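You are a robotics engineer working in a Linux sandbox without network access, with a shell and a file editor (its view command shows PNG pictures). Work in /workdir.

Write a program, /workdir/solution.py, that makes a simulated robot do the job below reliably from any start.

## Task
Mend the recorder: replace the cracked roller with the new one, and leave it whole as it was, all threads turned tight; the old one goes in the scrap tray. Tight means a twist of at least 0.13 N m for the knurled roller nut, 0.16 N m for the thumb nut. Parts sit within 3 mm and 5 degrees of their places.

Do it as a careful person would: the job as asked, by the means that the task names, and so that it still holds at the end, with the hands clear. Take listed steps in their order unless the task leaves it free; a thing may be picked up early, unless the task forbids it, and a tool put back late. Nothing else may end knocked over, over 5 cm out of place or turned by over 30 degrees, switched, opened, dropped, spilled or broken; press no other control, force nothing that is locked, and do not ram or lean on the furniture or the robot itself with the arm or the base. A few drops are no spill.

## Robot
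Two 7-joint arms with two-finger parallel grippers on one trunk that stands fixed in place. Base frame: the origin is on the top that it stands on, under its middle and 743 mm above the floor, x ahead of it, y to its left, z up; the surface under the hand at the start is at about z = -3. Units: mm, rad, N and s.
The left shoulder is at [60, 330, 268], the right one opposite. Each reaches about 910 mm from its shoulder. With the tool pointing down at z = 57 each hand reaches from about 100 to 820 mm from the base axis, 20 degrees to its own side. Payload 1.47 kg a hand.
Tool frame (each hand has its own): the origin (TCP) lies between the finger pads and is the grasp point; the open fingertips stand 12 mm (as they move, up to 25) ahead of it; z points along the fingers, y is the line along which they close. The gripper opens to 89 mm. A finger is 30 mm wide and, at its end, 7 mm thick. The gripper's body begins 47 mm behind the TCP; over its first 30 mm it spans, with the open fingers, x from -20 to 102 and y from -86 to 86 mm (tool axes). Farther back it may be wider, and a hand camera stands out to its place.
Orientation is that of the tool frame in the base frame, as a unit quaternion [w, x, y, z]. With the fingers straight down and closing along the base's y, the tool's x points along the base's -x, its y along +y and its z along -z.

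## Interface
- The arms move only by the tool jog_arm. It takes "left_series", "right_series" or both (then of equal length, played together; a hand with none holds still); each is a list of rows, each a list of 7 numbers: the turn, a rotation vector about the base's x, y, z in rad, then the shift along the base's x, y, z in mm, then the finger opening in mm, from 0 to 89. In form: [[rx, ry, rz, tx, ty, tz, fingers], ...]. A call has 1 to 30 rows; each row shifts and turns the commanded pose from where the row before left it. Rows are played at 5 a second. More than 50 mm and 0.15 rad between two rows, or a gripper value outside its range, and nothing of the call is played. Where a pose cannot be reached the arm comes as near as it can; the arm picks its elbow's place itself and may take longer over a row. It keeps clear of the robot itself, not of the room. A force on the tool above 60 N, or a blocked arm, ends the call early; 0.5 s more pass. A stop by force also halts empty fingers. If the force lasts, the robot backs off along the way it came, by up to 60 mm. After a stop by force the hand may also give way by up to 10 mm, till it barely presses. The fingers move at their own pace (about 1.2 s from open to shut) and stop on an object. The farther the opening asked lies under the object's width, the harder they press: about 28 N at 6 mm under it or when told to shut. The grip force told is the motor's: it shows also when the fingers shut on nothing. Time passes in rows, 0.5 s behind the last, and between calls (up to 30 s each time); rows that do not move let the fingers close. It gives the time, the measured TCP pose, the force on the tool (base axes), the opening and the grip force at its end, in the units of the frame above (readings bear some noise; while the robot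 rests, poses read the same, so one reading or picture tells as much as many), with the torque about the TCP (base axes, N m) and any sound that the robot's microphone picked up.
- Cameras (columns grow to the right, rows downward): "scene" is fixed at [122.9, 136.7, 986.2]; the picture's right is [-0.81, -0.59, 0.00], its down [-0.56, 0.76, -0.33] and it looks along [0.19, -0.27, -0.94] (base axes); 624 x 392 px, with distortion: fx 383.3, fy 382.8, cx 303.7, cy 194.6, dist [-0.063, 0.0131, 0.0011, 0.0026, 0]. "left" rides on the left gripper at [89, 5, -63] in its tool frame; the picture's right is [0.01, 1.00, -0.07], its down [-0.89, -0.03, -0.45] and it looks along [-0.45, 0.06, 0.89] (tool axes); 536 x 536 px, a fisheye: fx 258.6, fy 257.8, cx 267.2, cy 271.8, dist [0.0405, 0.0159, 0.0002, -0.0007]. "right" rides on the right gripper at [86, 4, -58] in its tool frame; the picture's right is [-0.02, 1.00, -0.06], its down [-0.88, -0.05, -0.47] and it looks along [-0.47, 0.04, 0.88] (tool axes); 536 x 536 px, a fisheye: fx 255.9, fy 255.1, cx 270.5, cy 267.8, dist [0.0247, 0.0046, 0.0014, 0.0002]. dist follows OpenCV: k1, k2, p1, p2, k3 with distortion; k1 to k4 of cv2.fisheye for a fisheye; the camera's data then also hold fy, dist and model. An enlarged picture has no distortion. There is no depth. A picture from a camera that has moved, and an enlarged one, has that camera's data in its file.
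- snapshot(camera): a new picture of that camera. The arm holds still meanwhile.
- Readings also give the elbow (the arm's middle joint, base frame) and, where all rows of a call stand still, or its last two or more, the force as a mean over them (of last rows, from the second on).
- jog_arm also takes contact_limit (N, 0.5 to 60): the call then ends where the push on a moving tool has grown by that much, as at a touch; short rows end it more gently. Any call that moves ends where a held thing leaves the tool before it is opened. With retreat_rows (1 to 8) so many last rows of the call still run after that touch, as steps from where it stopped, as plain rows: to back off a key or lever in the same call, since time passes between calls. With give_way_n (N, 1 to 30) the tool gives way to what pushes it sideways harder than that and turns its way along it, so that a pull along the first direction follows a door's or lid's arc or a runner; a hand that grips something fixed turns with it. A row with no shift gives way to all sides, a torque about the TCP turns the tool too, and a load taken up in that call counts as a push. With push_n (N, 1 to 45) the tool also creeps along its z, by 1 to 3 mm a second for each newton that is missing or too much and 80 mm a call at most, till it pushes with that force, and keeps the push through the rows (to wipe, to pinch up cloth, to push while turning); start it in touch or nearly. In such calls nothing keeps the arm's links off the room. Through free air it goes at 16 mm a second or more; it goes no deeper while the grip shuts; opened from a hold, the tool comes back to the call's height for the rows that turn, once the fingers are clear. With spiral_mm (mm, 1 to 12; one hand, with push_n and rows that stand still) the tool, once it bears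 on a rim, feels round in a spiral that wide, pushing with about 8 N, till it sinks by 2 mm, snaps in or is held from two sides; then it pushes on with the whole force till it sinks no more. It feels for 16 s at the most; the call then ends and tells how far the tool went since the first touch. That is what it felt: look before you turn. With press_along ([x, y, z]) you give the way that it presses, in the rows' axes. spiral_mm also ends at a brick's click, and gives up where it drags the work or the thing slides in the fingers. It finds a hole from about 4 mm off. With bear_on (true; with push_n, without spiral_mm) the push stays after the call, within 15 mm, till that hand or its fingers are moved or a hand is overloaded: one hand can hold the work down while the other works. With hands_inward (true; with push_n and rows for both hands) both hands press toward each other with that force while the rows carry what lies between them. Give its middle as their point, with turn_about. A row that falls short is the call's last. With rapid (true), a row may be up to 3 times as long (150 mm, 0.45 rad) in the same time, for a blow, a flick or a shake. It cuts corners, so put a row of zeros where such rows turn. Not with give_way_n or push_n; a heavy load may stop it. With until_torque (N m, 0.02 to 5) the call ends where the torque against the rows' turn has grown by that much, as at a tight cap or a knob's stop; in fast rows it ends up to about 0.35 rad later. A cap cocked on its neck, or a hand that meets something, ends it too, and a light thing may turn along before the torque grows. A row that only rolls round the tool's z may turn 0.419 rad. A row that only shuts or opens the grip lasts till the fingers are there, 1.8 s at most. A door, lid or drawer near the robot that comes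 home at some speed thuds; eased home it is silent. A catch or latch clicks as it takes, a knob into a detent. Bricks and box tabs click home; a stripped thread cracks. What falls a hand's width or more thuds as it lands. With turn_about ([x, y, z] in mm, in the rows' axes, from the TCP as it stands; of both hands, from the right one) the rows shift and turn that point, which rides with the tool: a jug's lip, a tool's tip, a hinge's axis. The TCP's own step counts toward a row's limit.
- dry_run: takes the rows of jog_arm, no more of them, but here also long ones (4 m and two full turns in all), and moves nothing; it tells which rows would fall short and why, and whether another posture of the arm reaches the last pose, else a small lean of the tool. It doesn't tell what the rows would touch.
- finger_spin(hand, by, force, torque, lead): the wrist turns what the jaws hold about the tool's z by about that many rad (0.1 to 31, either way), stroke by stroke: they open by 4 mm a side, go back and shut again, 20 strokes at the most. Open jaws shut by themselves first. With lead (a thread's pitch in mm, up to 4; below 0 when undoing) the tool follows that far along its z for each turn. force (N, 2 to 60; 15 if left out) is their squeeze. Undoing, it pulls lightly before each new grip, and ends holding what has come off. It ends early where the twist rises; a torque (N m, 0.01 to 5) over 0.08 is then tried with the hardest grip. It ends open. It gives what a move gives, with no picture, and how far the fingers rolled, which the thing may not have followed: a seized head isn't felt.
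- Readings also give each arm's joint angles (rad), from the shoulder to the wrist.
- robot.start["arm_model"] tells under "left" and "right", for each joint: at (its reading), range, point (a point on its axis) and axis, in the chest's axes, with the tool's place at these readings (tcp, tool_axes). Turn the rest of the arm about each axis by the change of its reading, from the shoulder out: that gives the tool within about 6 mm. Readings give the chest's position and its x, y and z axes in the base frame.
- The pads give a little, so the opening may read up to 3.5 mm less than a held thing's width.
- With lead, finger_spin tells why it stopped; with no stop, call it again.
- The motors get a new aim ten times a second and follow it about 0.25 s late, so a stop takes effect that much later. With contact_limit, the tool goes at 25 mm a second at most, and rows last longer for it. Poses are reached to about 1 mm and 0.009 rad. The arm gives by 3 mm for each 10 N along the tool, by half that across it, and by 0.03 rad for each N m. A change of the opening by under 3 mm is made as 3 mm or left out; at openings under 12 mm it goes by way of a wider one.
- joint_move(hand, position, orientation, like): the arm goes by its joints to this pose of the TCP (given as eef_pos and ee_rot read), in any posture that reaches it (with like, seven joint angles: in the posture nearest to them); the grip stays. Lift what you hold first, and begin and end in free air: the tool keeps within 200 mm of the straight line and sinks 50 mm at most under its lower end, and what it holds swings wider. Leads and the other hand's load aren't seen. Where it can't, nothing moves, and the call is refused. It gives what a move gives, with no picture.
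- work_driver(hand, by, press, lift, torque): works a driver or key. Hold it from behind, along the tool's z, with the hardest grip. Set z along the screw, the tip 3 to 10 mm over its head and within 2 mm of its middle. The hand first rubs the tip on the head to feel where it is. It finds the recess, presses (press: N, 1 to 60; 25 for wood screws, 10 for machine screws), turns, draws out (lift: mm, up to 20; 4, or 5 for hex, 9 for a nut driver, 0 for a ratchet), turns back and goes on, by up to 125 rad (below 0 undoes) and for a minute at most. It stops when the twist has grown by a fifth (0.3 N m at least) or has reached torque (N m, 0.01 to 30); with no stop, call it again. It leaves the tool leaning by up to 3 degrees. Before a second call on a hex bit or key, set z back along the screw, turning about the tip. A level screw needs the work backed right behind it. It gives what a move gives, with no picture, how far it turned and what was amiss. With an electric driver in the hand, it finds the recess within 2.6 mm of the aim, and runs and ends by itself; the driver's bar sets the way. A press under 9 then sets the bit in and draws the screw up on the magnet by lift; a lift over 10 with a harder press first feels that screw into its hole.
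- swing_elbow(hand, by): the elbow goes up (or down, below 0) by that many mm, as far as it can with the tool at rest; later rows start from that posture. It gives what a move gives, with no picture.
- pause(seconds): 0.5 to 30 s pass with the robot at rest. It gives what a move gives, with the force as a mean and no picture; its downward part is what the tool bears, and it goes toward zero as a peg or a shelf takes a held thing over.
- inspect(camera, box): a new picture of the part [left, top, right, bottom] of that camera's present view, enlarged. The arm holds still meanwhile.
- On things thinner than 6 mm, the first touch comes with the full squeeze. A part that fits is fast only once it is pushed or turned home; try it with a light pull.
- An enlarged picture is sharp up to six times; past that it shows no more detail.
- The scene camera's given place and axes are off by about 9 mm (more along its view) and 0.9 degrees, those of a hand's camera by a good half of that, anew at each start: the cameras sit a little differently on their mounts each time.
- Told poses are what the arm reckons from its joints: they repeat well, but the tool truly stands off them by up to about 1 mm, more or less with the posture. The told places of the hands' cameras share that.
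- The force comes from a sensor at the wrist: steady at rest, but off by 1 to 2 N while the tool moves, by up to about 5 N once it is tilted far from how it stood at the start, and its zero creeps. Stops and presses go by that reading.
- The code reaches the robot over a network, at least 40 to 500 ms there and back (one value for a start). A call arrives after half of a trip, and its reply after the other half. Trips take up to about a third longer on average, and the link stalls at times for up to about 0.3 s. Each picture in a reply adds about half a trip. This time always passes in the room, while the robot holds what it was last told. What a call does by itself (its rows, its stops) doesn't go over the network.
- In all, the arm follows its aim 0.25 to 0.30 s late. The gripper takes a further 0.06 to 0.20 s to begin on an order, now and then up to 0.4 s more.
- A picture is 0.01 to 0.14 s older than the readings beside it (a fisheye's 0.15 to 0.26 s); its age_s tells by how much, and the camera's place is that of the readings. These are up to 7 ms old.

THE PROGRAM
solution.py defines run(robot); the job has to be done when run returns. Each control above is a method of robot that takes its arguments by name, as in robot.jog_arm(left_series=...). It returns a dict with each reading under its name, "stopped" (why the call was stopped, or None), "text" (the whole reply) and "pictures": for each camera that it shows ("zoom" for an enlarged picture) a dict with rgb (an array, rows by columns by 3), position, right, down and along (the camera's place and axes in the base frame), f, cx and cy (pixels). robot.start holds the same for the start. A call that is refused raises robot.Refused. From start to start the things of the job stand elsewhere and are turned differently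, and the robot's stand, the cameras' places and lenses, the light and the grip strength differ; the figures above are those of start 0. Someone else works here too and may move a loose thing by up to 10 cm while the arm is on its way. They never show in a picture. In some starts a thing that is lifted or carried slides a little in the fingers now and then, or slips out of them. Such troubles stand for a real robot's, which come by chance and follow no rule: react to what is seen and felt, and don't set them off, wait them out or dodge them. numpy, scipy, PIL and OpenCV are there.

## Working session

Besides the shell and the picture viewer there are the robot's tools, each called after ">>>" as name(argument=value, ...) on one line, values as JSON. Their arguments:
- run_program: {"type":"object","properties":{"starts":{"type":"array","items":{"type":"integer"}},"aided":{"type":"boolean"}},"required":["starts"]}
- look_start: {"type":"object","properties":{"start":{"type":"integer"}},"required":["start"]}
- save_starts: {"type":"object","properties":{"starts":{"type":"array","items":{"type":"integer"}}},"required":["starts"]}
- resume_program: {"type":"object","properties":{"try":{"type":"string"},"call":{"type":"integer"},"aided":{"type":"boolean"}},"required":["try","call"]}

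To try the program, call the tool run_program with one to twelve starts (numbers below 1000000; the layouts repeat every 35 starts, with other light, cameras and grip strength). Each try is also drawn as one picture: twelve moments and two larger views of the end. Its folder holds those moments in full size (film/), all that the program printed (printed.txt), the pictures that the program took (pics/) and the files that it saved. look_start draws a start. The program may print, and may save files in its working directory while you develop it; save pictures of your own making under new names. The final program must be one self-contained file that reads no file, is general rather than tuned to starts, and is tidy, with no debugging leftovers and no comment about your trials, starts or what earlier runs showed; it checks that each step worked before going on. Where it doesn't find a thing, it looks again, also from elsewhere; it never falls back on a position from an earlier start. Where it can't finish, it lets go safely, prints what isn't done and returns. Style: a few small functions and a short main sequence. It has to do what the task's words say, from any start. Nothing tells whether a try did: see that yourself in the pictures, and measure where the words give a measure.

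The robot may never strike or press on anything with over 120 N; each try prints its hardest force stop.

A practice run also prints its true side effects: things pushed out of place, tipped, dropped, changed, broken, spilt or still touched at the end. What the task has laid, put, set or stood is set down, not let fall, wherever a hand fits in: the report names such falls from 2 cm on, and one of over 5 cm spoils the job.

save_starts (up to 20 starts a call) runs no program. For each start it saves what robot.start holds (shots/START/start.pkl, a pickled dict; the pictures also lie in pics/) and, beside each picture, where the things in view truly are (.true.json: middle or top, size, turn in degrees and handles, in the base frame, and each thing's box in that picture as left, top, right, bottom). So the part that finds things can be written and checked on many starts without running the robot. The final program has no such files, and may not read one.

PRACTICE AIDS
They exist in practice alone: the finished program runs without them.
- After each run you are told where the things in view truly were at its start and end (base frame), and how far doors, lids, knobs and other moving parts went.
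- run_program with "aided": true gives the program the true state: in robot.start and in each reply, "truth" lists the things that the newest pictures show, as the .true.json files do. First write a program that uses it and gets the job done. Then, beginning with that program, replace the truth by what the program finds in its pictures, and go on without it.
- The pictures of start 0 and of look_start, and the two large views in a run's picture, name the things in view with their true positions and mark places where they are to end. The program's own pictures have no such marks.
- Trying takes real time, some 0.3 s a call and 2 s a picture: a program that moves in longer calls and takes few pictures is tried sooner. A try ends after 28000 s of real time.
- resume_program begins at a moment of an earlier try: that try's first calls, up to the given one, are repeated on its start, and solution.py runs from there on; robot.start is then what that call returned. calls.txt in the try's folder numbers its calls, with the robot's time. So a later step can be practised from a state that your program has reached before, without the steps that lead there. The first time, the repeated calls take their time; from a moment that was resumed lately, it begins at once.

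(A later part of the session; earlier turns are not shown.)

>>> run_program(starts=[105,106,107,108,109,110,111,112,113,114,115,116], aided=false)

```text
start 105: the program ran to its end; ended at 1371 s after 727 calls; force stops 0; side effects: none; picture: runs/026_start105/film.png
truly, at the start (base frame, mm): new roller middle [386.0, -210.0, 17.0], turned -66.0 degrees; head cover middle [311.0, 34.0, 110.0], turned -92.0 degrees; thumb nut middle [314.0, 106.0, 131.0], turned -92.0 degrees; thumb nut middle [308.0, -39.0, 131.0], turned -92.0 degrees; scrap tray top [435.0, -278.0, 12.0], turned 72.0 degrees; recorder middle [364.0, 32.0, 70.0], turned -92.0 degrees; scrap tray middle [435.0, -278.0, 19.0], turned 72.0 degrees; recorder work board middle [368.0, 31.0, 3.0], turned -92.0 degrees; leaflet middle [622.0, -230.0, 130.0], turned -92.0 degrees
truly, at the end (base frame, mm): new roller middle [309.0, 3.0, 88.0], turned 18.0 degrees; head cover middle [311.0, 33.0, 110.0], turned -92.0 degrees; thumb nut middle [314.0, 106.0, 131.0], turned -59.0 degrees; thumb nut middle [308.0, -39.0, 131.0], turned -84.0 degrees; cracked roller middle [436.0, -279.0, 21.0], turned -33.0 degrees; scrap tray top [435.0, -278.0, 12.0], turned 72.0 degrees; scrap tray middle [435.0, -278.0, 19.0], turned 72.0 degrees; leaflet middle [622.0, -230.0, 130.0], turned -92.0 degrees; snare drum second tension screw middle [363.0, 595.0, -39.0], turned to -0.0 degrees (shut 0.0, open 360.0)
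truly, parts that move: snare drum second tension screw turns from 0 (shut) to 360 (open) degrees: -0 at the start, -0 to -0 on the way, -0 at the end; snare drum third tension screw turns from 0 (shut) to 360 (open) degrees: -0 at the start, -0 to -0 on the way, -0 at the end; snare drum fourth tension screw turns from 0 (shut) to 360 (open) degrees: -0 at the start, -0 to -0 on the way, -0 at the end; music stand desk turns from 0 (shut) to 55 (open) degrees: 0 at the start, 0 to 0 on the way, 0 at the end
The roller nut is tight at 0.19 N m.
Trying again: the head cover sticks.
Trying again: the head cover sticks.
The left thumb nut is tight at 0.27 N m.
The right thumb nut is tight at 0.24 N m.
The recorder is mended.

start 106: the program ran to its end; ended at 1165 s after 625 calls; force stops 0; side effects: none; picture: runs/026_start106/film.png
truly, at the start (base frame, mm): new roller middle [377.0, -108.0, 13.0], turned 46.0 degrees; head cover middle [254.0, 126.0, 112.0], turned -87.0 degrees; thumb nut middle [251.0, 202.0, 134.0], turned -87.0 degrees; thumb nut middle [258.0, 49.0, 134.0], turned -87.0 degrees; scrap tray top [388.0, -189.0, 8.0], turned -166.0 degrees; recorder middle [310.0, 128.0, 70.0], turned -87.0 degrees; scrap tray middle [388.0, -189.0, 16.0], turned -166.0 degrees; leaflet middle [590.0, -109.0, 125.0], turned -87.0 degrees; recorder work board middle [314.0, 128.0, -2.0], turned -87.0 degrees
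truly, at the end (base frame, mm): new roller middle [255.0, 93.0, 89.0], turned -155.0 degrees; head cover middle [254.0, 124.0, 112.0], turned -88.0 degrees; thumb nut middle [250.0, 202.0, 134.0], turned 155.0 degrees; thumb nut middle [258.0, 48.0, 134.0], turned -60.0 degrees; cracked roller middle [389.0, -189.0, 17.0], turned -88.0 degrees; scrap tray top [388.0, -189.0, 8.0], turned -166.0 degrees; scrap tray middle [388.0, -189.0, 16.0], turned -166.0 degrees; recorder middle [309.0, 127.0, 70.0], turned -87.0 degrees; recorder work board middle [314.0, 128.0, -2.0], turned -87.0 degrees; music stand desk middle [787.0, -481.0, 254.0], turned to 0.0 degrees (shut 0.0, open 55.0)
truly, parts that move: music stand desk turns from 0 (shut) to 55 (open) degrees: 0 at the start, 0 to 0 on the way, 0 at the end; snare drum third tension screw turns from 0 (shut) to 360 (open) degrees: -0 at the start, -0 to -0 on the way, -0 at the end; snare drum second tension screw turns from 0 (shut) to 360 (open) degrees: -0 at the start, -0 to -0 on the way, -0 at the end; snare drum fourth tension screw turns from 0 (shut) to 360 (open) degrees: -0 at the start, -0 to -0 on the way, -0 at the end
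The roller nut is tight at 0.22 N m.
The left thumb nut is tight at 0.27 N m.
The right thumb nut is tight at 0.24 N m.
The recorder is mended.

start 107: the program ran to its end; ended at 1062 s after 612 calls; force stops 0; side effects: none; picture: runs/026_start107/film.png
truly, at the start (base frame, mm): new roller middle [374.0, -147.0, 18.0], turned -171.0 degrees; head cover middle [306.0, 98.0, 107.0], turned -97.0 degrees; thumb nut middle [314.0, 167.0, 127.0], turned -97.0 degrees; thumb nut middle [298.0, 29.0, 127.0], turned -97.0 degrees; scrap tray top [426.0, -200.0, 13.0], turned -114.0 degrees; recorder middle [356.0, 92.0, 69.0], turned -97.0 degrees; recorder work board middle [361.0, 91.0, 4.0], turned -97.0 degrees; leaflet middle [595.0, -188.0, 131.0], turned -97.0 degrees; scrap tray middle [426.0, -200.0, 20.0], turned -114.0 degrees
truly, at the end (base frame, mm): new roller middle [304.0, 68.0, 86.0], turned 99.0 degrees; head cover middle [307.0, 96.0, 107.0], turned -97.0 degrees; thumb nut middle [314.0, 166.0, 127.0], turned -179.0 degrees; thumb nut middle [298.0, 28.0, 127.0], turned -54.0 degrees; cracked roller middle [426.0, -201.0, 22.0], turned -17.0 degrees; scrap tray top [426.0, -200.0, 13.0], turned -114.0 degrees; scrap tray middle [426.0, -200.0, 20.0], turned -114.0 degrees; leaflet middle [595.0, -188.0, 131.0], turned -97.0 degrees; music stand desk middle [729.0, -586.0, 260.0], turned to 0.0 degrees (shut 0.0, open 55.0); recorder middle [356.0, 91.0, 69.0], turned -97.0 degrees
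truly, parts that move: music stand desk turns from 0 (shut) to 55 (open) degrees: 0 at the start, 0 to 0 on the way, 0 at the end; snare drum second tension screw turns from 0 (shut) to 360 (open) degrees: -0 at the start, -0 to -0 on the way, -0 at the end; snare drum third tension screw turns from 0 (shut) to 360 (open) degrees: -0 at the start, -0 to -0 on the way, -0 at the end
The roller nut is tight at 0.20 N m.
The left thumb nut is tight at 0.29 N m.
The right thumb nut is tight at 0.33 N m.
The recorder is mended.

start 108: the program ran to its end; ended at 1169 s after 628 calls; force stops 0; side effects: none; picture: runs/026_start108/film.png
truly, at the start (base frame, mm): new roller middle [436.0, -57.0, 15.0], turned -4.0 degrees; head cover middle [295.0, 140.0, 111.0], turned -79.0 degrees; thumb nut middle [281.0, 213.0, 131.0], turned -79.0 degrees; thumb nut middle [309.0, 68.0, 131.0], turned -79.0 degrees; scrap tray top [508.0, -127.0, 10.0], turned 111.0 degrees; recorder middle [347.0, 150.0, 70.0], turned -79.0 degrees; scrap tray middle [508.0, -127.0, 17.0], turned 111.0 degrees; recorder work board middle [352.0, 151.0, 1.0], turned -79.0 degrees; leaflet middle [658.0, -45.0, 128.0], turned -79.0 degrees
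truly, at the end (base frame, mm): new roller middle [301.0, 108.0, 88.0], turned -173.0 degrees; head cover middle [295.0, 137.0, 111.0], turned -79.0 degrees; thumb nut middle [281.0, 211.0, 131.0], turned 118.0 degrees; thumb nut middle [309.0, 66.0, 131.0], turned 132.0 degrees; cracked roller middle [509.0, -127.0, 19.0], turned 11.0 degrees; scrap tray top [508.0, -127.0, 10.0], turned 111.0 degrees; recorder middle [347.0, 148.0, 70.0], turned -79.0 degrees; recorder work board middle [352.0, 151.0, 1.0], turned -79.0 degrees
truly, parts that move: snare drum third tension screw turns from 0 (shut) to 360 (open) degrees: 0 at the start, 0 to 0 on the way, 0 at the end; snare drum second tension screw turns from 0 (shut) to 360 (open) degrees: 0 at the start, 0 to 0 on the way, 0 at the end; snare drum fourth tension screw turns from 0 (shut) to 360 (open) degrees: 0 at the start, 0 to 0 on the way, 0 at the end; music stand desk turns from 0 (shut) to 55 (open) degrees: 0 at the start, 0 to 0 on the way, 0 at the end
The roller nut is tight at 0.21 N m.
The left thumb nut is tight at 0.25 N m.
The right thumb nut is tight at 0.27 N m.
The recorder is mended.

start 109: the program ran to its end; ended at 1060 s after 671 calls; force stops 0; side effects: none; picture: runs/026_start109/film.png
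truly, at the start (base frame, mm): new roller middle [383.0, -87.0, 16.0], turned -36.0 degrees; head cover middle [266.0, 135.0, 107.0], turned -82.0 degrees; thumb nut middle [256.0, 205.0, 127.0], turned -82.0 degrees; thumb nut middle [276.0, 65.0, 127.0], turned -82.0 degrees; scrap tray top [471.0, -134.0, 12.0], turned 90.0 degrees; leaflet middle [619.0, -66.0, 129.0], turned -82.0 degrees; scrap tray middle [471.0, -134.0, 19.0], turned 90.0 degrees; recorder middle [317.0, 142.0, 68.0], turned -82.0 degrees; recorder work board middle [321.0, 143.0, 2.0], turned -82.0 degrees
truly, at the end (base frame, mm): new roller middle [270.0, 105.0, 85.0], turned -126.0 degrees; head cover middle [266.0, 133.0, 107.0], turned -81.0 degrees; thumb nut middle [256.0, 204.0, 127.0], turned -131.0 degrees; thumb nut middle [276.0, 65.0, 127.0], turned 3.0 degrees; cracked roller middle [474.0, -133.0, 20.0], turned 8.0 degrees; scrap tray top [471.0, -134.0, 12.0], turned 90.0 degrees; recorder middle [316.0, 142.0, 68.0], turned -82.0 degrees; recorder work board middle [321.0, 143.0, 2.0], turned -82.0 degrees; scrap tray middle [471.0, -134.0, 19.0], turned 90.0 degrees
truly, parts that move: snare drum third tension screw turns from 0 (shut) to 360 (open) degrees: -0 at the start, -0 to -0 on the way, -0 at the end; snare drum second tension screw turns from 0 (shut) to 360 (open) degrees: -0 at the start, -0 to -0 on the way, -0 at the end; snare drum fourth tension screw turns from 0 (shut) to 360 (open) degrees: -0 at the start, -0 to -0 on the way, -0 at the end; music stand desk turns from 0 (shut) to 55 (open) degrees: 0 at the start, 0 to 0 on the way, 0 at the end
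The roller nut is tight at 0.20 N m.
The left thumb nut is tight at 0.22 N m.
The right thumb nut is tight at 0.24 N m.
The recorder is mended.

start 110: the program ran to its end; ended at 1234 s after 668 calls; force stops 0; side effects: none; picture: runs/026_start110/film.png
truly, at the start (base frame, mm): new roller middle [414.0, -147.0, 18.0], turned 76.0 degrees; head cover middle [294.0, 86.0, 111.0], turned -82.0 degrees; thumb nut middle [284.0, 157.0, 131.0], turned -82.0 degrees; thumb nut middle [304.0, 14.0, 131.0], turned -82.0 degrees; scrap tray top [483.0, -170.0, 14.0], turned -80.0 degrees; recorder middle [346.0, 93.0, 71.0], turned -82.0 degrees; recorder work board middle [351.0, 94.0, 4.0], turned -82.0 degrees; scrap tray middle [483.0, -170.0, 21.0], turned -80.0 degrees; leaflet middle [647.0, -118.0, 131.0], turned -82.0 degrees
truly, at the end (base frame, mm): new roller middle [298.0, 55.0, 89.0], turned -14.0 degrees; head cover middle [293.0, 86.0, 111.0], turned -82.0 degrees; thumb nut middle [284.0, 157.0, 132.0], turned 150.0 degrees; thumb nut middle [304.0, 13.0, 132.0], turned -160.0 degrees; cracked roller middle [484.0, -172.0, 22.0], turned -9.0 degrees; scrap tray top [483.0, -170.0, 14.0], turned -80.0 degrees; scrap tray middle [483.0, -170.0, 21.0], turned -80.0 degrees; recorder middle [346.0, 92.0, 71.0], turned -82.0 degrees
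truly, parts that move: snare drum third tension screw turns from 0 (shut) to 360 (open) degrees: -0 at the start, -0 to -0 on the way, -0 at the end; snare drum second tension screw turns from 0 (shut) to 360 (open) degrees: -0 at the start, -0 to -0 on the way, -0 at the end; snare drum fourth tension screw turns from 0 (shut) to 360 (open) degrees: -0 at the start, -0 to -0 on the way, -0 at the end
The roller nut is tight at 0.20 N m.
The left thumb nut is tight at 0.25 N m.
The right thumb nut is tight at 0.34 N m.
The recorder is mended.

start 111: the program ran to its end; ended at 1324 s after 736 calls; force stops 0; side effects: none; picture: runs/026_start111/film.png
truly, at the start (base frame, mm): new roller middle [354.0, -210.0, 12.0], turned 87.0 degrees; head cover middle [313.0, 49.0, 101.0], turned -102.0 degrees; thumb nut middle [328.0, 116.0, 120.0], turned -102.0 degrees; thumb nut middle [299.0, -18.0, 120.0], turned -102.0 degrees; scrap tray top [411.0, -261.0, 8.0], turned 78.0 degrees; recorder middle [362.0, 38.0, 62.0], turned -102.0 degrees; leaflet middle [573.0, -263.0, 125.0], turned -102.0 degrees; scrap tray middle [411.0, -261.0, 14.0], turned 78.0 degrees; recorder work board middle [366.0, 37.0, -2.0], turned -102.0 degrees
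truly, at the end (base frame, mm): new roller middle [306.0, 18.0, 80.0], turned -2.0 degrees; head cover middle [312.0, 46.0, 101.0], turned -102.0 degrees; thumb nut middle [326.0, 114.0, 120.0], turned 12.0 degrees; thumb nut middle [298.0, -21.0, 120.0], turned 6.0 degrees; cracked roller middle [413.0, -263.0, 16.0], turned -12.0 degrees; scrap tray top [411.0, -261.0, 8.0], turned 78.0 degrees; scrap tray middle [411.0, -261.0, 14.0], turned 78.0 degrees; leaflet middle [573.0, -263.0, 125.0], turned -102.0 degrees; music stand desk middle [668.0, -672.0, 254.0], turned to 0.0 degrees (shut 0.0, open 55.0); snare drum second tension screw middle [456.0, 594.0, -44.0], turned to -0.0 degrees (shut 0.0, open 360.0)
truly, parts that move: music stand desk turns from 0 (shut) to 55 (open) degrees: 0 at the start, 0 to 0 on the way, 0 at the end; snare drum second tension screw turns from 0 (shut) to 360 (open) degrees: -0 at the start, -0 to -0 on the way, -0 at the end; snare drum third tension screw turns from 0 (shut) to 360 (open) degrees: -0 at the start, -0 to -0 on the way, -0 at the end
Trying again: the roller nut slipped out of the fingers.
Trying again: the fingers missed the roller nut.
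Trying again: the roller nut slipped out of the fingers.
The roller nut is tight at 0.20 N m.
The left thumb nut is tight at 0.26 N m.
The right thumb nut is tight at 0.28 N m.
The recorder is mended.

start 112: the program ran to its end; ended at 1115 s after 635 calls; force stops 0; side effects: none; picture: runs/026_start112/film.png
truly, at the start (base frame, mm): new roller middle [414.0, -138.0, 20.0], turned -75.0 degrees; head cover middle [283.0, 101.0, 118.0], turned -81.0 degrees; thumb nut middle [270.0, 176.0, 139.0], turned -81.0 degrees; thumb nut middle [295.0, 27.0, 139.0], turned -81.0 degrees; scrap tray top [487.0, -167.0, 16.0], turned 98.0 degrees; recorder middle [337.0, 110.0, 76.0], turned -81.0 degrees; scrap tray middle [487.0, -167.0, 23.0], turned 98.0 degrees; recorder work board middle [342.0, 111.0, 6.0], turned -81.0 degrees; leaflet middle [644.0, -92.0, 133.0], turned -81.0 degrees
truly, at the end (base frame, mm): new roller middle [289.0, 70.0, 95.0], turned -155.0 degrees; head cover middle [284.0, 100.0, 118.0], turned -81.0 degrees; thumb nut middle [271.0, 175.0, 139.0], turned 113.0 degrees; thumb nut middle [296.0, 26.0, 139.0], turned -149.0 degrees; cracked roller middle [488.0, -166.0, 25.0], turned 6.0 degrees; scrap tray top [487.0, -167.0, 16.0], turned 98.0 degrees; recorder middle [337.0, 110.0, 76.0], turned -81.0 degrees; scrap tray middle [487.0, -167.0, 23.0], turned 98.0 degrees; recorder work board middle [342.0, 111.0, 6.0], turned -81.0 degrees
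truly, parts that move: snare drum third tension screw turns from 0 (shut) to 360 (open) degrees: -0 at the start, -0 to -0 on the way, -0 at the end; snare drum second tension screw turns from 0 (shut) to 360 (open) degrees: -0 at the start, -0 to -0 on the way, -0 at the end; snare drum fourth tension screw turns from 0 (shut) to 360 (open) degrees: -0 at the start, -0 to -0 on the way, -0 at the end; music stand desk turns from 0 (shut) to 55 (open) degrees: 0 at the start, 0 to 0 on the way, 0 at the end
The roller nut is tight at 0.35 N m.
The left thumb nut is tight at 0.28 N m.
The right thumb nut is tight at 0.30 N m.
The recorder is mended.

start 113: the program ran to its end; ended at 1432 s after 813 calls; force stops 1, the hardest at 60 N; side effects: none; picture: runs/026_start113/film.png
truly, at the start (base frame, mm): new roller middle [422.0, -81.0, 21.0], turned -118.0 degrees; head cover middle [285.0, 125.0, 121.0], turned -78.0 degrees; thumb nut middle [269.0, 201.0, 142.0], turned -78.0 degrees; thumb nut middle [302.0, 49.0, 142.0], turned -78.0 degrees; scrap tray top [427.0, -171.0, 15.0], turned -75.0 degrees; recorder middle [340.0, 137.0, 78.0], turned -78.0 degrees; scrap tray middle [427.0, -171.0, 23.0], turned -75.0 degrees; recorder work board middle [345.0, 138.0, 5.0], turned -78.0 degrees; leaflet middle [657.0, -49.0, 132.0], turned -78.0 degrees
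truly, at the end (base frame, mm): new roller middle [293.0, 93.0, 97.0], turned 67.0 degrees; head cover middle [286.0, 123.0, 121.0], turned -77.0 degrees; thumb nut middle [269.0, 200.0, 142.0], turned -41.0 degrees; thumb nut middle [302.0, 48.0, 142.0], turned 7.0 degrees; cracked roller middle [429.0, -174.0, 25.0], turned -157.0 degrees; scrap tray top [427.0, -171.0, 15.0], turned -75.0 degrees; recorder middle [340.0, 136.0, 78.0], turned -77.0 degrees; scrap tray middle [427.0, -171.0, 23.0], turned -75.0 degrees; recorder work board middle [345.0, 138.0, 5.0], turned -78.0 degrees
truly, parts that move: snare drum third tension screw turns from 0 (shut) to 360 (open) degrees: -0 at the start, -0 to -0 on the way, -0 at the end; snare drum second tension screw turns from 0 (shut) to 360 (open) degrees: -0 at the start, -0 to -0 on the way, -0 at the end; snare drum fourth tension screw turns from 0 (shut) to 360 (open) degrees: -0 at the start, -0 to -0 on the way, -0 at the end; snare drum first tension screw turns from 0 (shut) to 360 (open) degrees: -0 at the start, -0 to -0 on the way, -0 at the end
Trying again: the left hand did not get to [293.  92. 136.].
Trying again: the roller nut missed its pin.
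Trying again: the roller nut sticks.
The roller nut is tight at 0.22 N m.
Trying again: the head cover slipped out of the fingers.
The left thumb nut is tight at 0.25 N m.
The right thumb nut is tight at 0.28 N m.
The recorder is mended.

start 114: the program ran to its end; ended at 1076 s after 640 calls; force stops 0; side effects: none; picture: runs/026_start114/film.png
truly, at the start (base frame, mm): new roller middle [425.0, -128.0, 17.0], turned -170.0 degrees; head cover middle [297.0, 105.0, 110.0], turned -82.0 degrees; thumb nut middle [287.0, 176.0, 129.0], turned -82.0 degrees; thumb nut middle [307.0, 35.0, 129.0], turned -82.0 degrees; scrap tray top [413.0, -211.0, 13.0], turned -171.0 degrees; recorder middle [348.0, 113.0, 70.0], turned -82.0 degrees; recorder work board middle [353.0, 113.0, 3.0], turned -82.0 degrees; scrap tray middle [413.0, -211.0, 21.0], turned -171.0 degrees; leaflet middle [649.0, -98.0, 130.0], turned -82.0 degrees
truly, at the end (base frame, mm): new roller middle [303.0, 75.0, 88.0], turned 100.0 degrees; head cover middle [299.0, 104.0, 110.0], turned -82.0 degrees; thumb nut middle [289.0, 175.0, 129.0], turned 130.0 degrees; thumb nut middle [308.0, 33.0, 129.0], turned 148.0 degrees; cracked roller middle [412.0, -213.0, 21.0], turned -82.0 degrees; scrap tray top [413.0, -211.0, 13.0], turned -171.0 degrees; scrap tray middle [413.0, -211.0, 21.0], turned -171.0 degrees; recorder middle [350.0, 111.0, 70.0], turned -82.0 degrees; recorder work board middle [354.0, 113.0, 3.0], turned -82.0 degrees
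truly, parts that move: snare drum third tension screw turns from 0 (shut) to 360 (open) degrees: -0 at the start, -0 to -0 on the way, -0 at the end; snare drum second tension screw turns from 0 (shut) to 360 (open) degrees: -0 at the start, -0 to -0 on the way, -0 at the end; snare drum fourth tension screw turns from 0 (shut) to 360 (open) degrees: -0 at the start, -0 to -0 on the way, -0 at the end
The roller nut is tight at 0.25 N m.
The left thumb nut is tight at 0.25 N m.
The right thumb nut is tight at 0.27 N m.
The recorder is mended.

start 115: the program ran to its end; ended at 1205 s after 695 calls; force stops 0; side effects: none; picture: runs/026_start115/film.png
truly, at the start (base frame, mm): new roller middle [397.0, -115.0, 11.0], turned -164.0 degrees; head cover middle [267.0, 120.0, 108.0], turned -80.0 degrees; thumb nut middle [254.0, 194.0, 129.0], turned -80.0 degrees; thumb nut middle [280.0, 47.0, 129.0], turned -80.0 degrees; scrap tray top [476.0, -142.0, 7.0], turned 93.0 degrees; recorder middle [320.0, 130.0, 66.0], turned -80.0 degrees; scrap tray middle [476.0, -142.0, 14.0], turned 93.0 degrees; recorder work board middle [325.0, 130.0, -3.0], turned -80.0 degrees; leaflet middle [628.0, -71.0, 123.0], turned -80.0 degrees
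truly, at the end (base frame, mm): new roller middle [272.0, 90.0, 85.0], turned 126.0 degrees; head cover middle [266.0, 119.0, 108.0], turned -80.0 degrees; thumb nut middle [254.0, 194.0, 129.0], turned -164.0 degrees; thumb nut middle [279.0, 46.0, 129.0], turned -1.0 degrees; cracked roller middle [479.0, -143.0, 15.0], turned 0.0 degrees; scrap tray top [476.0, -142.0, 7.0], turned 93.0 degrees; recorder middle [320.0, 129.0, 66.0], turned -80.0 degrees; scrap tray middle [476.0, -142.0, 14.0], turned 93.0 degrees; recorder work board middle [325.0, 130.0, -3.0], turned -80.0 degrees
truly, parts that move: snare drum third tension screw turns from 0 (shut) to 360 (open) degrees: -0 at the start, -0 to -0 on the way, -0 at the end; snare drum second tension screw turns from 0 (shut) to 360 (open) degrees: -0 at the start, -0 to -0 on the way, -0 at the end; snare drum fourth tension screw turns from 0 (shut) to 360 (open) degrees: -0 at the start, -0 to -0 on the way, -0 at the end; music stand desk turns from 0 (shut) to 55 (open) degrees: 0 at the start, 0 to 0 on the way, 0 at the end
Trying again: the roller nut missed its pin.
The roller nut is tight at 0.27 N m.
The left thumb nut is tight at 0.31 N m.
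The right thumb nut is tight at 0.24 N m.
The recorder is mended.

start 116: the program ran to its end; ended at 1192 s after 699 calls; force stops 0; side effects: none; picture: runs/026_start116/film.png
truly, at the start (base frame, mm): new roller middle [325.0, -165.0, 18.0], turned 77.0 degrees; head cover middle [226.0, 75.0, 114.0], turned -90.0 degrees; thumb nut middle [226.0, 149.0, 135.0], turned -90.0 degrees; thumb nut middle [226.0, 0.0, 135.0], turned -90.0 degrees; scrap tray top [291.0, -259.0, 13.0], turned 121.0 degrees; leaflet middle [549.0, -176.0, 130.0], turned -90.0 degrees; scrap tray middle [291.0, -259.0, 19.0], turned 121.0 degrees; recorder middle [280.0, 75.0, 73.0], turned -90.0 degrees; recorder work board middle [285.0, 75.0, 3.0], turned -90.0 degrees
truly, at the end (base frame, mm): new roller middle [227.0, 41.0, 91.0], turned -73.0 degrees; head cover middle [226.0, 72.0, 114.0], turned -90.0 degrees; thumb nut middle [227.0, 148.0, 135.0], turned 59.0 degrees; thumb nut middle [227.0, -2.0, 135.0], turned 108.0 degrees; cracked roller middle [292.0, -260.0, 22.0], turned -140.0 degrees; scrap tray top [291.0, -259.0, 13.0], turned 121.0 degrees; scrap tray middle [291.0, -259.0, 19.0], turned 121.0 degrees; leaflet middle [549.0, -176.0, 130.0], turned -90.0 degrees; music stand desk middle [728.0, -556.0, 259.0], turned to 0.0 degrees (shut 0.0, open 55.0); recorder middle [281.0, 73.0, 73.0], turned -90.0 degrees
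truly, parts that move: music stand desk turns from 0 (shut) to 55 (open) degrees: 0 at the start, 0 to 0 on the way, 0 at the end; snare drum third tension screw turns from 0 (shut) to 360 (open) degrees: -0 at the start, -0 to -0 on the way, -0 at the end; snare drum second tension screw turns from 0 (shut) to 360 (open) degrees: -0 at the start, -0 to -0 on the way, -0 at the end; snare drum fourth tension screw turns from 0 (shut) to 360 (open) degrees: -0 at the start, -0 to -0 on the way, -0 at the end
Trying again: the roller nut missed its pin.
Trying again: the roller nut sticks.
The roller nut is tight at 0.20 N m.
The left thumb nut is tight at 0.26 N m.
The right thumb nut is tight at 0.24 N m.
The recorder is mended.
```

```bash
cd /workdir && ls runs/026_start113 runs/026_start113/film | head -40; ls runs/026_start113/pics | wc -l; head -c 1200 runs/026_start113/calls.txt; echo; grep -n -i "force\|stopp" runs/026_start113/calls.txt | head -20; cat dev/debug.py
```

```text
runs/026_start113:
calls.txt
film
film.png
pics
printed.txt
solution.py

runs/026_start113/film:
00_0s.png
01_50s.png
02_86s.png
03_143s.png
04_226s.png
05_316s.png
06_492s.png
07_654s.png
08_807s.png
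09_998s.png
10_1168s.png
11_1432s.png
288
1 3.0 s jog_arm
2 3.9 s jog_arm
3 6.4 s jog_arm
4 6.6 s inspect
5 14.3 s jog_arm
6 14.5 s inspect
7 15.0 s inspect
8 16.9 s jog_arm
9 17.1 s inspect
10 17.6 s inspect
11 19.7 s jog_arm
12 19.8 s inspect
13 20.4 s inspect
14 23.0 s jog_arm
15 23.1 s inspect
16 23.6 s inspect
17 26.2 s jog_arm
18 26.4 s inspect
19 26.8 s inspect
20 28.6 s jog_arm
21 28.8 s inspect
22 29.3 s inspect
23 31.8 s jog_arm
24 33.1 s jog_arm
25 35.4 s jog_arm
26 36.9 s jog_arm
27 39.7 s jog_arm
28 44.1 s jog_arm
29 44.3 s inspect
30 44.8 s inspect
31 47.5 s jog_arm
32 47.6 s inspect
33 48.1 s inspect
34 50.0 s jog_arm
35 50.2 s inspect
36 50.7 s inspect
37 53.3 s jog_arm
38 53.6 s inspect
39 54.1 s inspect
40 56.7 s jog_arm
41 56.9 s inspect
42 57.4 s inspect
43 59.4 s jog_arm
44 59.6 s inspect
45 60.1 s inspect
46 62.6 s jog_arm
47 63.9 s jog_arm
48 67.7 s jog_arm
49 69.2 s jog_arm
50 73.2 s jog_arm
51 79.0 s jog_arm
52 79.1 s inspect
53 81.3 s jog_arm
54 82.2 s jog_arm
55 83.1 s jog_arm
56 86.2 s jog_arm
57 87.7 s jog_arm
58 91.2 s jog_arm
59 92.5 s jog_arm
60 96.0 s jog_arm
61 97.3 s jog_arm
62 100.9 s jog_arm
63 102.0 s jog_arm
64 105.3 s jog_arm
65 106.8 s jog_arm
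66 110.3 s jog_arm
67 111.4 s jog_arm
6


# ======== practice harness ========
import pickle, sys, traceback, time
np.set_printoptions(precision=2, suppress=True, linewidth=250)
_LOG = open('log.txt', 'w'); _S = dict(n=0, pic=0, truth=[], t=0); _META = []
_DROP, _COVER, _LOOSEN, _SEED = 0.15, 0.7, False, 6
def _log(*a): print(*a, file=_LOG, flush=True)
def _where():
    f = sys._getframe(2); out = []
    while f:
        n = f.f_code.co_name
        if n in ('mend', 'run'): break
        if not n.startswith(('_', '<')) and n not in ('jog', 'persist'): out.append(n)
        f = f.f_back
    return '>'.join(out[::-1])
class _Robot:
    def __init__(s, r): s._r = r; s.start = r.start; s.Refused = r.Refused; s.seen = set(); s._truth(r.start); _S['rng'] = np.random.default_rng(int(r.start['pictures']['scene']['rgb'].sum()) + _SEED)
    def _truth(s, r):
        _S['truth'] = r.get('truth') or _S['truth']
        for t in r.get('truth') or []:
            if 'foot_top_z' in t and 'yaw' in t and any(w in t['name'] for w in ('roller', 'nut', 'cover', 'washer', 'tray', 'recorder')):
                line = f"      TRUE {t['name']} {t['centre']} yaw {t['yaw']} tilt {t['tilt']} {t['foot_top_z']}"
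                if line not in s.seen: s.seen.add(line); _log(line)
    def __getattr__(s, name):
        def _call(**k):
            hand = sys._getframe(1).f_locals.get('self'); dropped = False
            if name == 'jog_arm' and _S.get('drop') and hand.load and 'travel' in _where():
                key = f'{hand.side}_series'; rows = np.array(k[key])
                if np.linalg.norm(rows[:, 3:5].sum(0)) > 90:
                    _S['drop'] = False; dropped = True; rows = rows[:_S['rng'].integers(2, len(rows) + 1)]; rows[-2:, 6] = hand.opening + 8
                    r = s._r.jog_arm(**{key: rows.tolist()}); _log('DROP', hand.load.name, r[f'{hand.side}_eef_pos']); s._r.pause(seconds=2)
                    s._truth(s._r.snapshot(camera=hand.side)); _S['n'] += 3; k = {key: [[0] * 7]}
            r = getattr(s._r, name)(**k)
            if dropped: r['stopped'] = 'dropped'
            _S['n'] += 1; _S['t'] = r.get('t', _S['t'])
            if name == 'inspect': _log(_S['n'], _where(), k['box'], r['pictures']['zoom']['rgb'].shape[:2]); s._truth(r); return r
            d = 'left' if 'left_series' in k or k.get('hand') == 'left' else 'right'; g = lambda n: r[f'{d}_{n}']
            z = Rotation.from_quat(np.roll(g('ee_rot'), -1)).apply([0, 0, 1])
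            extra = [l[:110] for l in r['text'].split('\n') if l and not l.startswith(('t:', 'left_', 'right_', 'chest', 'right joints', 'left joints'))]
            _log(_S['n'], r['t'], d[0], _where(), g('eef_pos'), 'tl', (z[:2] * 1000).round().astype(int), 'j7', g('joint angles')[6], 'op', g('opening'), 'F', g('wrist_force'), 'Mz', g('moment')[2], *extra)
            return r
        return _call
_refine = Plan.refine
def _ref(self, outline, pose, freedom):
    out, score = _refine(self, outline, pose, freedom); _S['pic'] += 1
    _log('   fit', _S['pic'], out[:3], 'd', out[:3] - self.centre, 'ang', np.degrees(out[3:]).round(1), 'score %.2f' % score)
    im = np.clip(255 * (self.rgb / 255) ** .7, 0, 255).astype(np.uint8).copy()
    for c in self.trace(outline, out)[0]: cv2.circle(im, (int(np.clip(c[1], -1e4, 1e4) * 16), int(np.clip(c[0], -1e4, 1e4) * 16)), 20, (0, 255, 0), -1, cv2.LINE_AA, 4)
    cv2.putText(im, f"{_S['pic']} {score:.2f}", (4, 26), 0, .9, (0, 255, 255), 2); cv2.imwrite(f"fit_{_S['pic']:03d}.jpg", im[..., ::-1])
    _META.append(dict(call=_S['n'], pic=_S['pic'], where=_where(), part=_S.get('part'), eye=self.eye, axes=self._axes, centre=self.centre, half=self.step * PLAN / 2, pose=out, score=score, freedom=freedom, k=_S.get('k'), truth=_S['truth']))
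    return out, score
Plan.refine = _ref
_init = Plan.__init__
def _ini(self, picture, eye, axes, centre, half): _init(self, picture, eye, axes, centre, half); self._axes = axes
Plan.__init__ = _ini
_persist = persist
def persist(robot, step, part, *a):
    _S['part'] = getattr(part, 'name', ''); _log('=====', step.__name__, _S['part'], 'call', _S['n'], 't', _S['t'], 'seat', getattr(part, 'seat', ''))
    _S['drop'] = _S['rng'].random() < (_COVER if 'cover' in _S['part'] else _DROP); _S['loosen'] = _LOOSEN
    return _persist(robot, step, part, *a)
_tighten = tighten
def tighten(nut):
    most = _tighten(nut)
    if _S['loosen']:
        _S['loosen'] = False; idle = regrip(nut, 0); seq = []
        for i in range(20): stroke(nut, 0.04); seq.append(round(float(idle - nut.hand.twist), 2))
        _log('LOOSEN', nut.name, most, seq); return 0
    return most
_calibrate = calibrate
def calibrate(hand, *a):
    _calibrate(hand, *a); _S['k'] = hand.recorder.scale
    _log('CAL', hand.side, hand.camera_shift, np.degrees(hand.camera_turn), hand.recorder.pose, 'k %.4f' % hand.recorder.scale)
_tinit = Trouble.__init__
def _ti(self, m): _tinit(self, m); _log('TROUBLE', m)
Trouble.__init__ = _ti
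import builtins
_SAID = []
def print(*a, **k):
    if k or a[0] == 'calls': return builtins.print(*a, **k)
    t = a[0].replace('Trying again: the ', '').replace(' out of the fingers', '')
    if _SAID[-2:] != [t, t] and 'is tight' not in t: builtins.print(t)
    _SAID.append(t)
_run = run
def run(robot):
    t0 = time.time()
    try: _run(_Robot(robot))
    except BaseException: _log(traceback.format_exc()); raise
    finally: pickle.dump(_META, open('meta.pkl', 'wb')); print('calls', _S['n'], 't', _S['t'], 'real %.0f' % (time.time() - t0))
```

View /workdir/runs/026_start113/film.png

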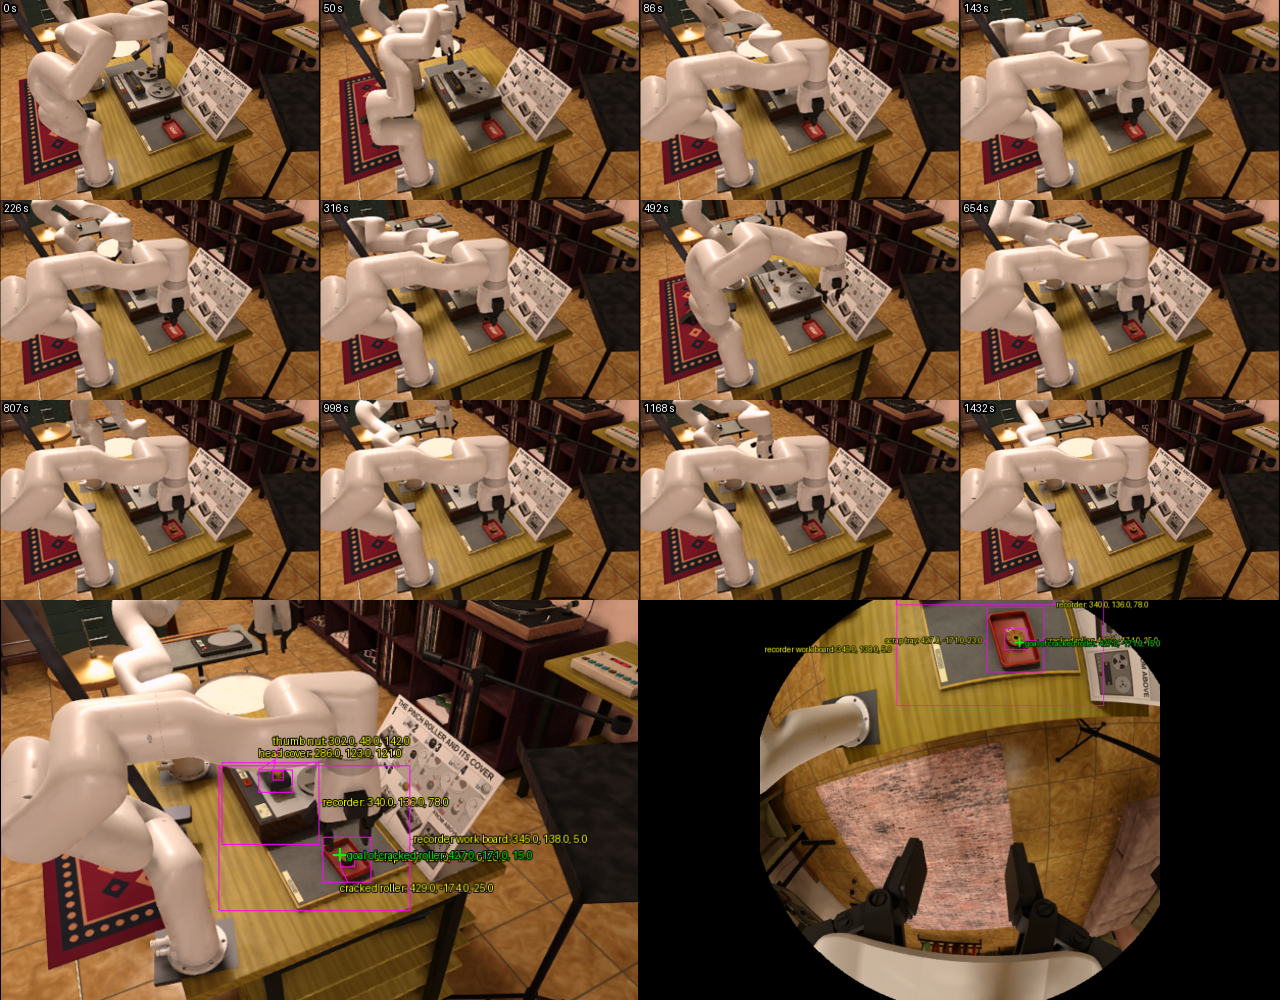

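```bash
cd /workdir && grep -c "missed its pin" runs/0{18,19,20,21,22,23,24,25}_*/log.txt 2>/dev/null | grep -v ":0"; echo; grep -h "did not get to" runs/0{18,19,20,21,22,23,24,25}_*/log.txt 2>/dev/null | wc -l; grep "did not get to" runs/0{20,21,22,23,24,25}_*/log.txt | head -20; cat dev/lg.sh
```

```text
runs/024_start0/log.txt:1
runs/024_start10/log.txt:1
runs/025_start8/log.txt:1

165
runs/023_start11/log.txt:TROUBLE the left hand did not get to [172. 346. 182.]
runs/023_start11/log.txt:TROUBLE the left hand did not get to [207. 143.  97.]
runs/023_start11/log.txt:TROUBLE the left hand did not get to [206. 147.  94.]
runs/023_start11/log.txt:TROUBLE the left hand did not get to [204. 145.  91.]
runs/023_start11/log.txt:TROUBLE the left hand did not get to [204. 146.  90.]
runs/023_start11/log.txt:TROUBLE the left hand did not get to [205. 144.  91.]
runs/023_start11/log.txt:TROUBLE the left hand did not get to [206. 146.  93.]
runs/023_start11/log.txt:TROUBLE the left hand did not get to [172. 405. 250.]
runs/023_start11/log.txt:TROUBLE the left hand did not get to [177. 221. 250.]
runs/023_start11/log.txt:TROUBLE the left hand did not get to [177. 221. 250.]
runs/023_start11/log.txt:TROUBLE the left hand did not get to [177. 221. 250.]
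runs/023_start11/log.txt:GAVE UP the left hand did not get to [177. 221. 250.]
runs/023_start11/log.txt:TROUBLE the left hand did not get to [226.  44. 168.]
runs/023_start11/log.txt:TROUBLE the left hand did not get to [341. 308.  47.]
runs/023_start19/log.txt:TROUBLE the left hand did not get to [322.  21. 121.]
runs/023_start26/log.txt:TROUBLE the right hand did not get to [ 229. -246.   65.]
runs/023_start26/log.txt:TROUBLE the right hand did not get to [ 229. -246.   65.]
runs/023_start26/log.txt:TROUBLE the right hand did not get to [ 229. -246.   65.]
runs/023_start26/log.txt:TROUBLE the right hand did not get to [ 229. -246.   65.]
runs/023_start26/log.txt:TROUBLE the right hand did not get to [ 229. -246.   65.]
#!/bin/bash
# lg.sh run from-pattern to-pattern
awk "/$2/,/$3/" /workdir/runs/$1/log.txt | sed -E 's/(take_off|put_on|pick_up|scrap|locate|look_closely|hover|travel)>//g; s/stopped in row ([0-9]+) \((left|right) hand\): (.{22}).*/STOP\1 \3/; s/, /,/g; s/ +/ /g; s/>(move|grip) / /' | cut -c1-170
```

```bash
cd /workdir && sed -i 's/^_DROP, _COVER, _LOOSEN, _SEED = .*/_DROP, _COVER, _LOOSEN, _SEED = 0, 0, False, 6/' dev/debug.py && cat dev/main.py dev/debug.py > solution.py && cat dev/ed.py && ls runs/026_start113/pics | sed -n '150,230p' | grep png | tr '\n' ' '; sed -n '380,470p' runs/026_start113/calls.txt | tr '\n' ';'
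```

```text
def edit(*pairs,f='/workdir/dev/main.py'):
    s=open(f).read()
    for a,b in zip(pairs[::2],pairs[1::2]):
        assert s.count(a)==1,(s.count(a),a)
        s=s.replace(a,b)
    open(f,'w').write(s)
    open('/workdir/solution.py','w').write(open('/workdir/dev/main.py').read()+open('/workdir/dev/debug.py').read())
    compile(s,f,'exec')
443_zoom.png 449_zoom.png 451_zoom.png 453_zoom.png 457_zoom.png 476_zoom.png 477_zoom.png 481_zoom.png 482_zoom.png 489_zoom.png 508_zoom.png 513_zoom.png 515_zoom.png 517_zoom.png 521_zoom.png 535_zoom.png 536_zoom.png 541_zoom.png 542_zoom.png 546_zoom.png 547_zoom.png 597_zoom.png 601_zoom.png 603_zoom.png 605_zoom.png 608_zoom.png 610_zoom.png 612_zoom.png 615_zoom.png 619_zoom.png 620_zoom.png 622_zoom.png 623_zoom.png 626_zoom.png 640_zoom.png 641_zoom.png 644_zoom.png 645_zoom.png 648_zoom.png 668_zoom.png 672_zoom.png 380 701.1 s jog_arm;381 701.3 s inspect;382 701.8 s inspect;383 703.0 s jog_arm;384 704.2 s jog_arm;385 705.1 s jog_arm;386 709.1 s jog_arm;387 714.6 s jog_arm;388 717.0 s jog_arm;389 718.2 s jog_arm;390 719.5 s jog_arm;391 721.2 s jog_arm;392 722.1 s jog_arm;393 722.3 s inspect;394 723.9 s jog_arm;395 726.5 s jog_arm;396 727.8 s jog_arm;397 728.9 s jog_arm;398 729.1 s inspect;399 730.5 s jog_arm;400 730.7 s inspect;401 732.0 s jog_arm;402 732.2 s inspect;403 733.4 s jog_arm;404 735.9 s jog_arm;405 741.5 s jog_arm;406 741.6 s inspect;407 742.8 s jog_arm;408 743.9 s jog_arm;409 744.8 s jog_arm;410 745.8 s jog_arm;411 746.9 s jog_arm;412 747.7 s jog_arm;413 748.8 s jog_arm;414 749.7 s jog_arm;415 751.6 s jog_arm;416 753.3 s jog_arm;417 754.2 s jog_arm;418 755.7 s jog_arm;419 756.9 s jog_arm;420 758.3 s jog_arm;421 762.2 s jog_arm;422 764.2 s jog_arm;423 765.5 s jog_arm;424 765.7 s inspect;425 766.1 s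 inspect;426 767.5 s jog_arm;427 768.4 s jog_arm;428 769.4 s jog_arm;429 769.5 s inspect;430 770.0 s inspect;431 771.5 s jog_arm;432 772.7 s jog_arm;433 774.0 s jog_arm;434 775.1 s jog_arm;435 776.4 s jog_arm;436 778.1 s jog_arm;437 778.2 s inspect;438 780.4 s jog_arm;439 781.5 s jog_arm;440 782.4 s jog_arm;441 783.2 s jog_arm;442 786.6 s jog_arm;443 787.9 s jog_arm;444 791.4 s jog_arm;445 793.3 s jog_arm;446 794.4 s jog_arm;447 795.3 s jog_arm;448 799.5 s jog_arm;449 805.1 s jog_arm;450 807.4 s jog_arm;451 809.1 s jog_arm;452 810.4 s jog_arm;453 811.4 s jog_arm;454 812.3 s jog_arm;455 812.5 s inspect;456 814.0 s jog_arm;457 816.7 s jog_arm;458 818.0 s jog_arm;459 819.1 s jog_arm;460 819.3 s inspect;461 820.7 s jog_arm;462 820.9 s inspect;463 822.2 s jog_arm;464 822.4 s inspect;465 823.6 s jog_arm;466 827.0 s jog_arm;467 833.3 s jog_arm;468 833.5 s inspect;469 834.6 s jog_arm;470 835.7 s jog_arm;
```

>>> run_program(starts=[113,115,116,105], aided=true)

```text
start 113: the program ran to its end; ended at 1271 s after 718 calls; force stops 0; side effects: none; picture: runs/027_start113/film.png
truly, at the start (base frame, mm): new roller middle [422.0, -81.0, 21.0], turned -118.0 degrees; head cover middle [285.0, 125.0, 121.0], turned -78.0 degrees; thumb nut middle [269.0, 201.0, 142.0], turned -78.0 degrees; thumb nut middle [302.0, 49.0, 142.0], turned -78.0 degrees; scrap tray top [427.0, -171.0, 15.0], turned -75.0 degrees; recorder middle [340.0, 137.0, 78.0], turned -78.0 degrees; scrap tray middle [427.0, -171.0, 23.0], turned -75.0 degrees; recorder work board middle [345.0, 138.0, 5.0], turned -78.0 degrees; leaflet middle [657.0, -49.0, 132.0], turned -78.0 degrees
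truly, at the end (base frame, mm): new roller middle [292.0, 93.0, 97.0], turned 66.0 degrees; head cover middle [286.0, 124.0, 121.0], turned -78.0 degrees; thumb nut middle [269.0, 200.0, 142.0], turned -12.0 degrees; thumb nut middle [302.0, 49.0, 142.0], turned 33.0 degrees; cracked roller middle [429.0, -172.0, 25.0], turned -157.0 degrees; scrap tray top [428.0, -171.0, 15.0], turned -75.0 degrees; recorder middle [340.0, 137.0, 78.0], turned -78.0 degrees; scrap tray middle [428.0, -171.0, 23.0], turned -75.0 degrees; recorder work board middle [345.0, 138.0, 5.0], turned -78.0 degrees
truly, parts that move: snare drum third tension screw turns from 0 (shut) to 360 (open) degrees: -0 at the start, -0 to -0 on the way, -0 at the end; snare drum second tension screw turns from 0 (shut) to 360 (open) degrees: -0 at the start, -0 to -0 on the way, -0 at the end; snare drum fourth tension screw turns from 0 (shut) to 360 (open) degrees: -0 at the start, -0 to -0 on the way, -0 at the end
left thumb nut slipped.
new roller does not go home.
The recorder is mended.
calls 718 t 1270.5 real 2409

start 115: the program ran to its end; ended at 1241 s after 716 calls; force stops 0; side effects: none; picture: runs/027_start115/film.png
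truly, at the start (base frame, mm): new roller middle [397.0, -115.0, 11.0], turned -164.0 degrees; head cover middle [267.0, 120.0, 108.0], turned -80.0 degrees; thumb nut middle [254.0, 194.0, 129.0], turned -80.0 degrees; thumb nut middle [280.0, 47.0, 129.0], turned -80.0 degrees; scrap tray top [476.0, -142.0, 7.0], turned 93.0 degrees; recorder middle [320.0, 130.0, 66.0], turned -80.0 degrees; scrap tray middle [476.0, -142.0, 14.0], turned 93.0 degrees; recorder work board middle [325.0, 130.0, -3.0], turned -80.0 degrees; leaflet middle [628.0, -71.0, 123.0], turned -80.0 degrees
truly, at the end (base frame, mm): new roller middle [272.0, 89.0, 85.0], turned 125.0 degrees; head cover middle [265.0, 119.0, 108.0], turned -80.0 degrees; thumb nut middle [254.0, 194.0, 129.0], turned -159.0 degrees; thumb nut middle [279.0, 46.0, 129.0], turned -1.0 degrees; cracked roller middle [477.0, -143.0, 15.0], turned 0.0 degrees; scrap tray top [476.0, -142.0, 7.0], turned 93.0 degrees; recorder middle [320.0, 129.0, 66.0], turned -80.0 degrees; scrap tray middle [476.0, -142.0, 14.0], turned 93.0 degrees; recorder work board middle [325.0, 130.0, -3.0], turned -80.0 degrees
truly, parts that move: snare drum third tension screw turns from 0 (shut) to 360 (open) degrees: -0 at the start, -0 to -0 on the way, -0 at the end; snare drum second tension screw turns from 0 (shut) to 360 (open) degrees: -0 at the start, -0 to -0 on the way, -0 at the end; snare drum fourth tension screw turns from 0 (shut) to 360 (open) degrees: -0 at the start, -0 to -0 on the way, -0 at the end; music stand desk turns from 0 (shut) to 55 (open) degrees: 0 at the start, 0 to 0 on the way, 0 at the end; microphone stand boom turns from 0 (shut) to 50 (open) degrees: -0 at the start, -0 to -0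 on the way, -0 at the end
The recorder is mended.
calls 716 t 1241.2 real 2523

start 116: the program ran to its end; ended at 1908 s after 1181 calls; force stops 0; side effects: none; picture: runs/027_start116/film.png
truly, at the start (base frame, mm): new roller middle [325.0, -165.0, 18.0], turned 77.0 degrees; head cover middle [226.0, 75.0, 114.0], turned -90.0 degrees; thumb nut middle [226.0, 149.0, 135.0], turned -90.0 degrees; thumb nut middle [226.0, 0.0, 135.0], turned -90.0 degrees; scrap tray top [291.0, -259.0, 13.0], turned 121.0 degrees; leaflet middle [549.0, -176.0, 130.0], turned -90.0 degrees; scrap tray middle [291.0, -259.0, 19.0], turned 121.0 degrees; recorder middle [280.0, 75.0, 73.0], turned -90.0 degrees; recorder work board middle [285.0, 75.0, 3.0], turned -90.0 degrees
truly, at the end (base frame, mm): new roller middle [226.0, 43.0, 91.0], turned -72.0 degrees; head cover middle [226.0, 74.0, 114.0], turned -90.0 degrees; thumb nut middle [227.0, 149.0, 135.0], turned 36.0 degrees; thumb nut middle [226.0, -1.0, 135.0], turned 91.0 degrees; cracked roller middle [293.0, -261.0, 22.0], turned -140.0 degrees; scrap tray top [291.0, -259.0, 13.0], turned 121.0 degrees; scrap tray middle [291.0, -259.0, 19.0], turned 121.0 degrees; leaflet middle [549.0, -176.0, 130.0], turned -90.0 degrees; music stand desk middle [728.0, -556.0, 259.0], turned to 0.0 degrees (shut 0.0, open 55.0); recorder middle [280.0, 74.0, 73.0], turned -90.0 degrees
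truly, parts that move: music stand desk turns from 0 (shut) to 55 (open) degrees: 0 at the start, 0 to 0 on the way, 0 at the end; snare drum third tension screw turns from 0 (shut) to 360 (open) degrees: -0 at the start, -0 to -0 on the way, -0 at the end; snare drum second tension screw turns from 0 (shut) to 360 (open) degrees: -0 at the start, -0 to -0 on the way, -0 at the end; snare drum fourth tension screw turns from 0 (shut) to 360 (open) degrees: -0 at the start, -0 to -0 on the way, -0 at the end
roller nut missed its pin.
roller nut sticks.
roller nut missed its pin.
roller nut sticks.
head cover sits askew in the fingers.
head cover sits askew in the fingers.
fingers cannot get down beside the head cover.
head cover sits askew in the fingers.
head cover sits askew in the fingers.
The recorder is mended.
calls 1181 t 1908.2 real 3545

start 105: the program ran to its end; ended at 1280 s after 665 calls; force stops 0; side effects: none; picture: runs/027_start105/film.png
truly, at the start (base frame, mm): new roller middle [386.0, -210.0, 17.0], turned -66.0 degrees; head cover middle [311.0, 34.0, 110.0], turned -92.0 degrees; thumb nut middle [314.0, 106.0, 131.0], turned -92.0 degrees; thumb nut middle [308.0, -39.0, 131.0], turned -92.0 degrees; scrap tray top [435.0, -278.0, 12.0], turned 72.0 degrees; recorder middle [364.0, 32.0, 70.0], turned -92.0 degrees; scrap tray middle [435.0, -278.0, 19.0], turned 72.0 degrees; recorder work board middle [368.0, 31.0, 3.0], turned -92.0 degrees; leaflet middle [622.0, -230.0, 130.0], turned -92.0 degrees
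truly, at the end (base frame, mm): new roller middle [311.0, 3.0, 88.0], turned -156.0 degrees; head cover middle [312.0, 32.0, 110.0], turned -92.0 degrees; thumb nut middle [314.0, 106.0, 131.0], turned -38.0 degrees; thumb nut middle [308.0, -39.0, 131.0], turned -93.0 degrees; cracked roller middle [437.0, -278.0, 21.0], turned -33.0 degrees; scrap tray top [435.0, -278.0, 12.0], turned 72.0 degrees; scrap tray middle [435.0, -278.0, 19.0], turned 72.0 degrees; leaflet middle [622.0, -230.0, 130.0], turned -92.0 degrees; snare drum second tension screw middle [363.0, 595.0, -39.0], turned to -0.0 degrees (shut 0.0, open 360.0)
truly, parts that move: snare drum second tension screw turns from 0 (shut) to 360 (open) degrees: -0 at the start, -0 to -0 on the way, -0 at the end; snare drum third tension screw turns from 0 (shut) to 360 (open) degrees: -0 at the start, -0 to -0 on the way, -0 at the end; snare drum fourth tension screw turns from 0 (shut) to 360 (open) degrees: -0 at the start, -0 to -0 on the way, -0 at the end; music stand desk turns from 0 (shut) to 55 (open) degrees: 0 at the start, 0 to 0 on the way, 0 at the end
The recorder is mended.
calls 665 t 1280.3 real 2383
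```

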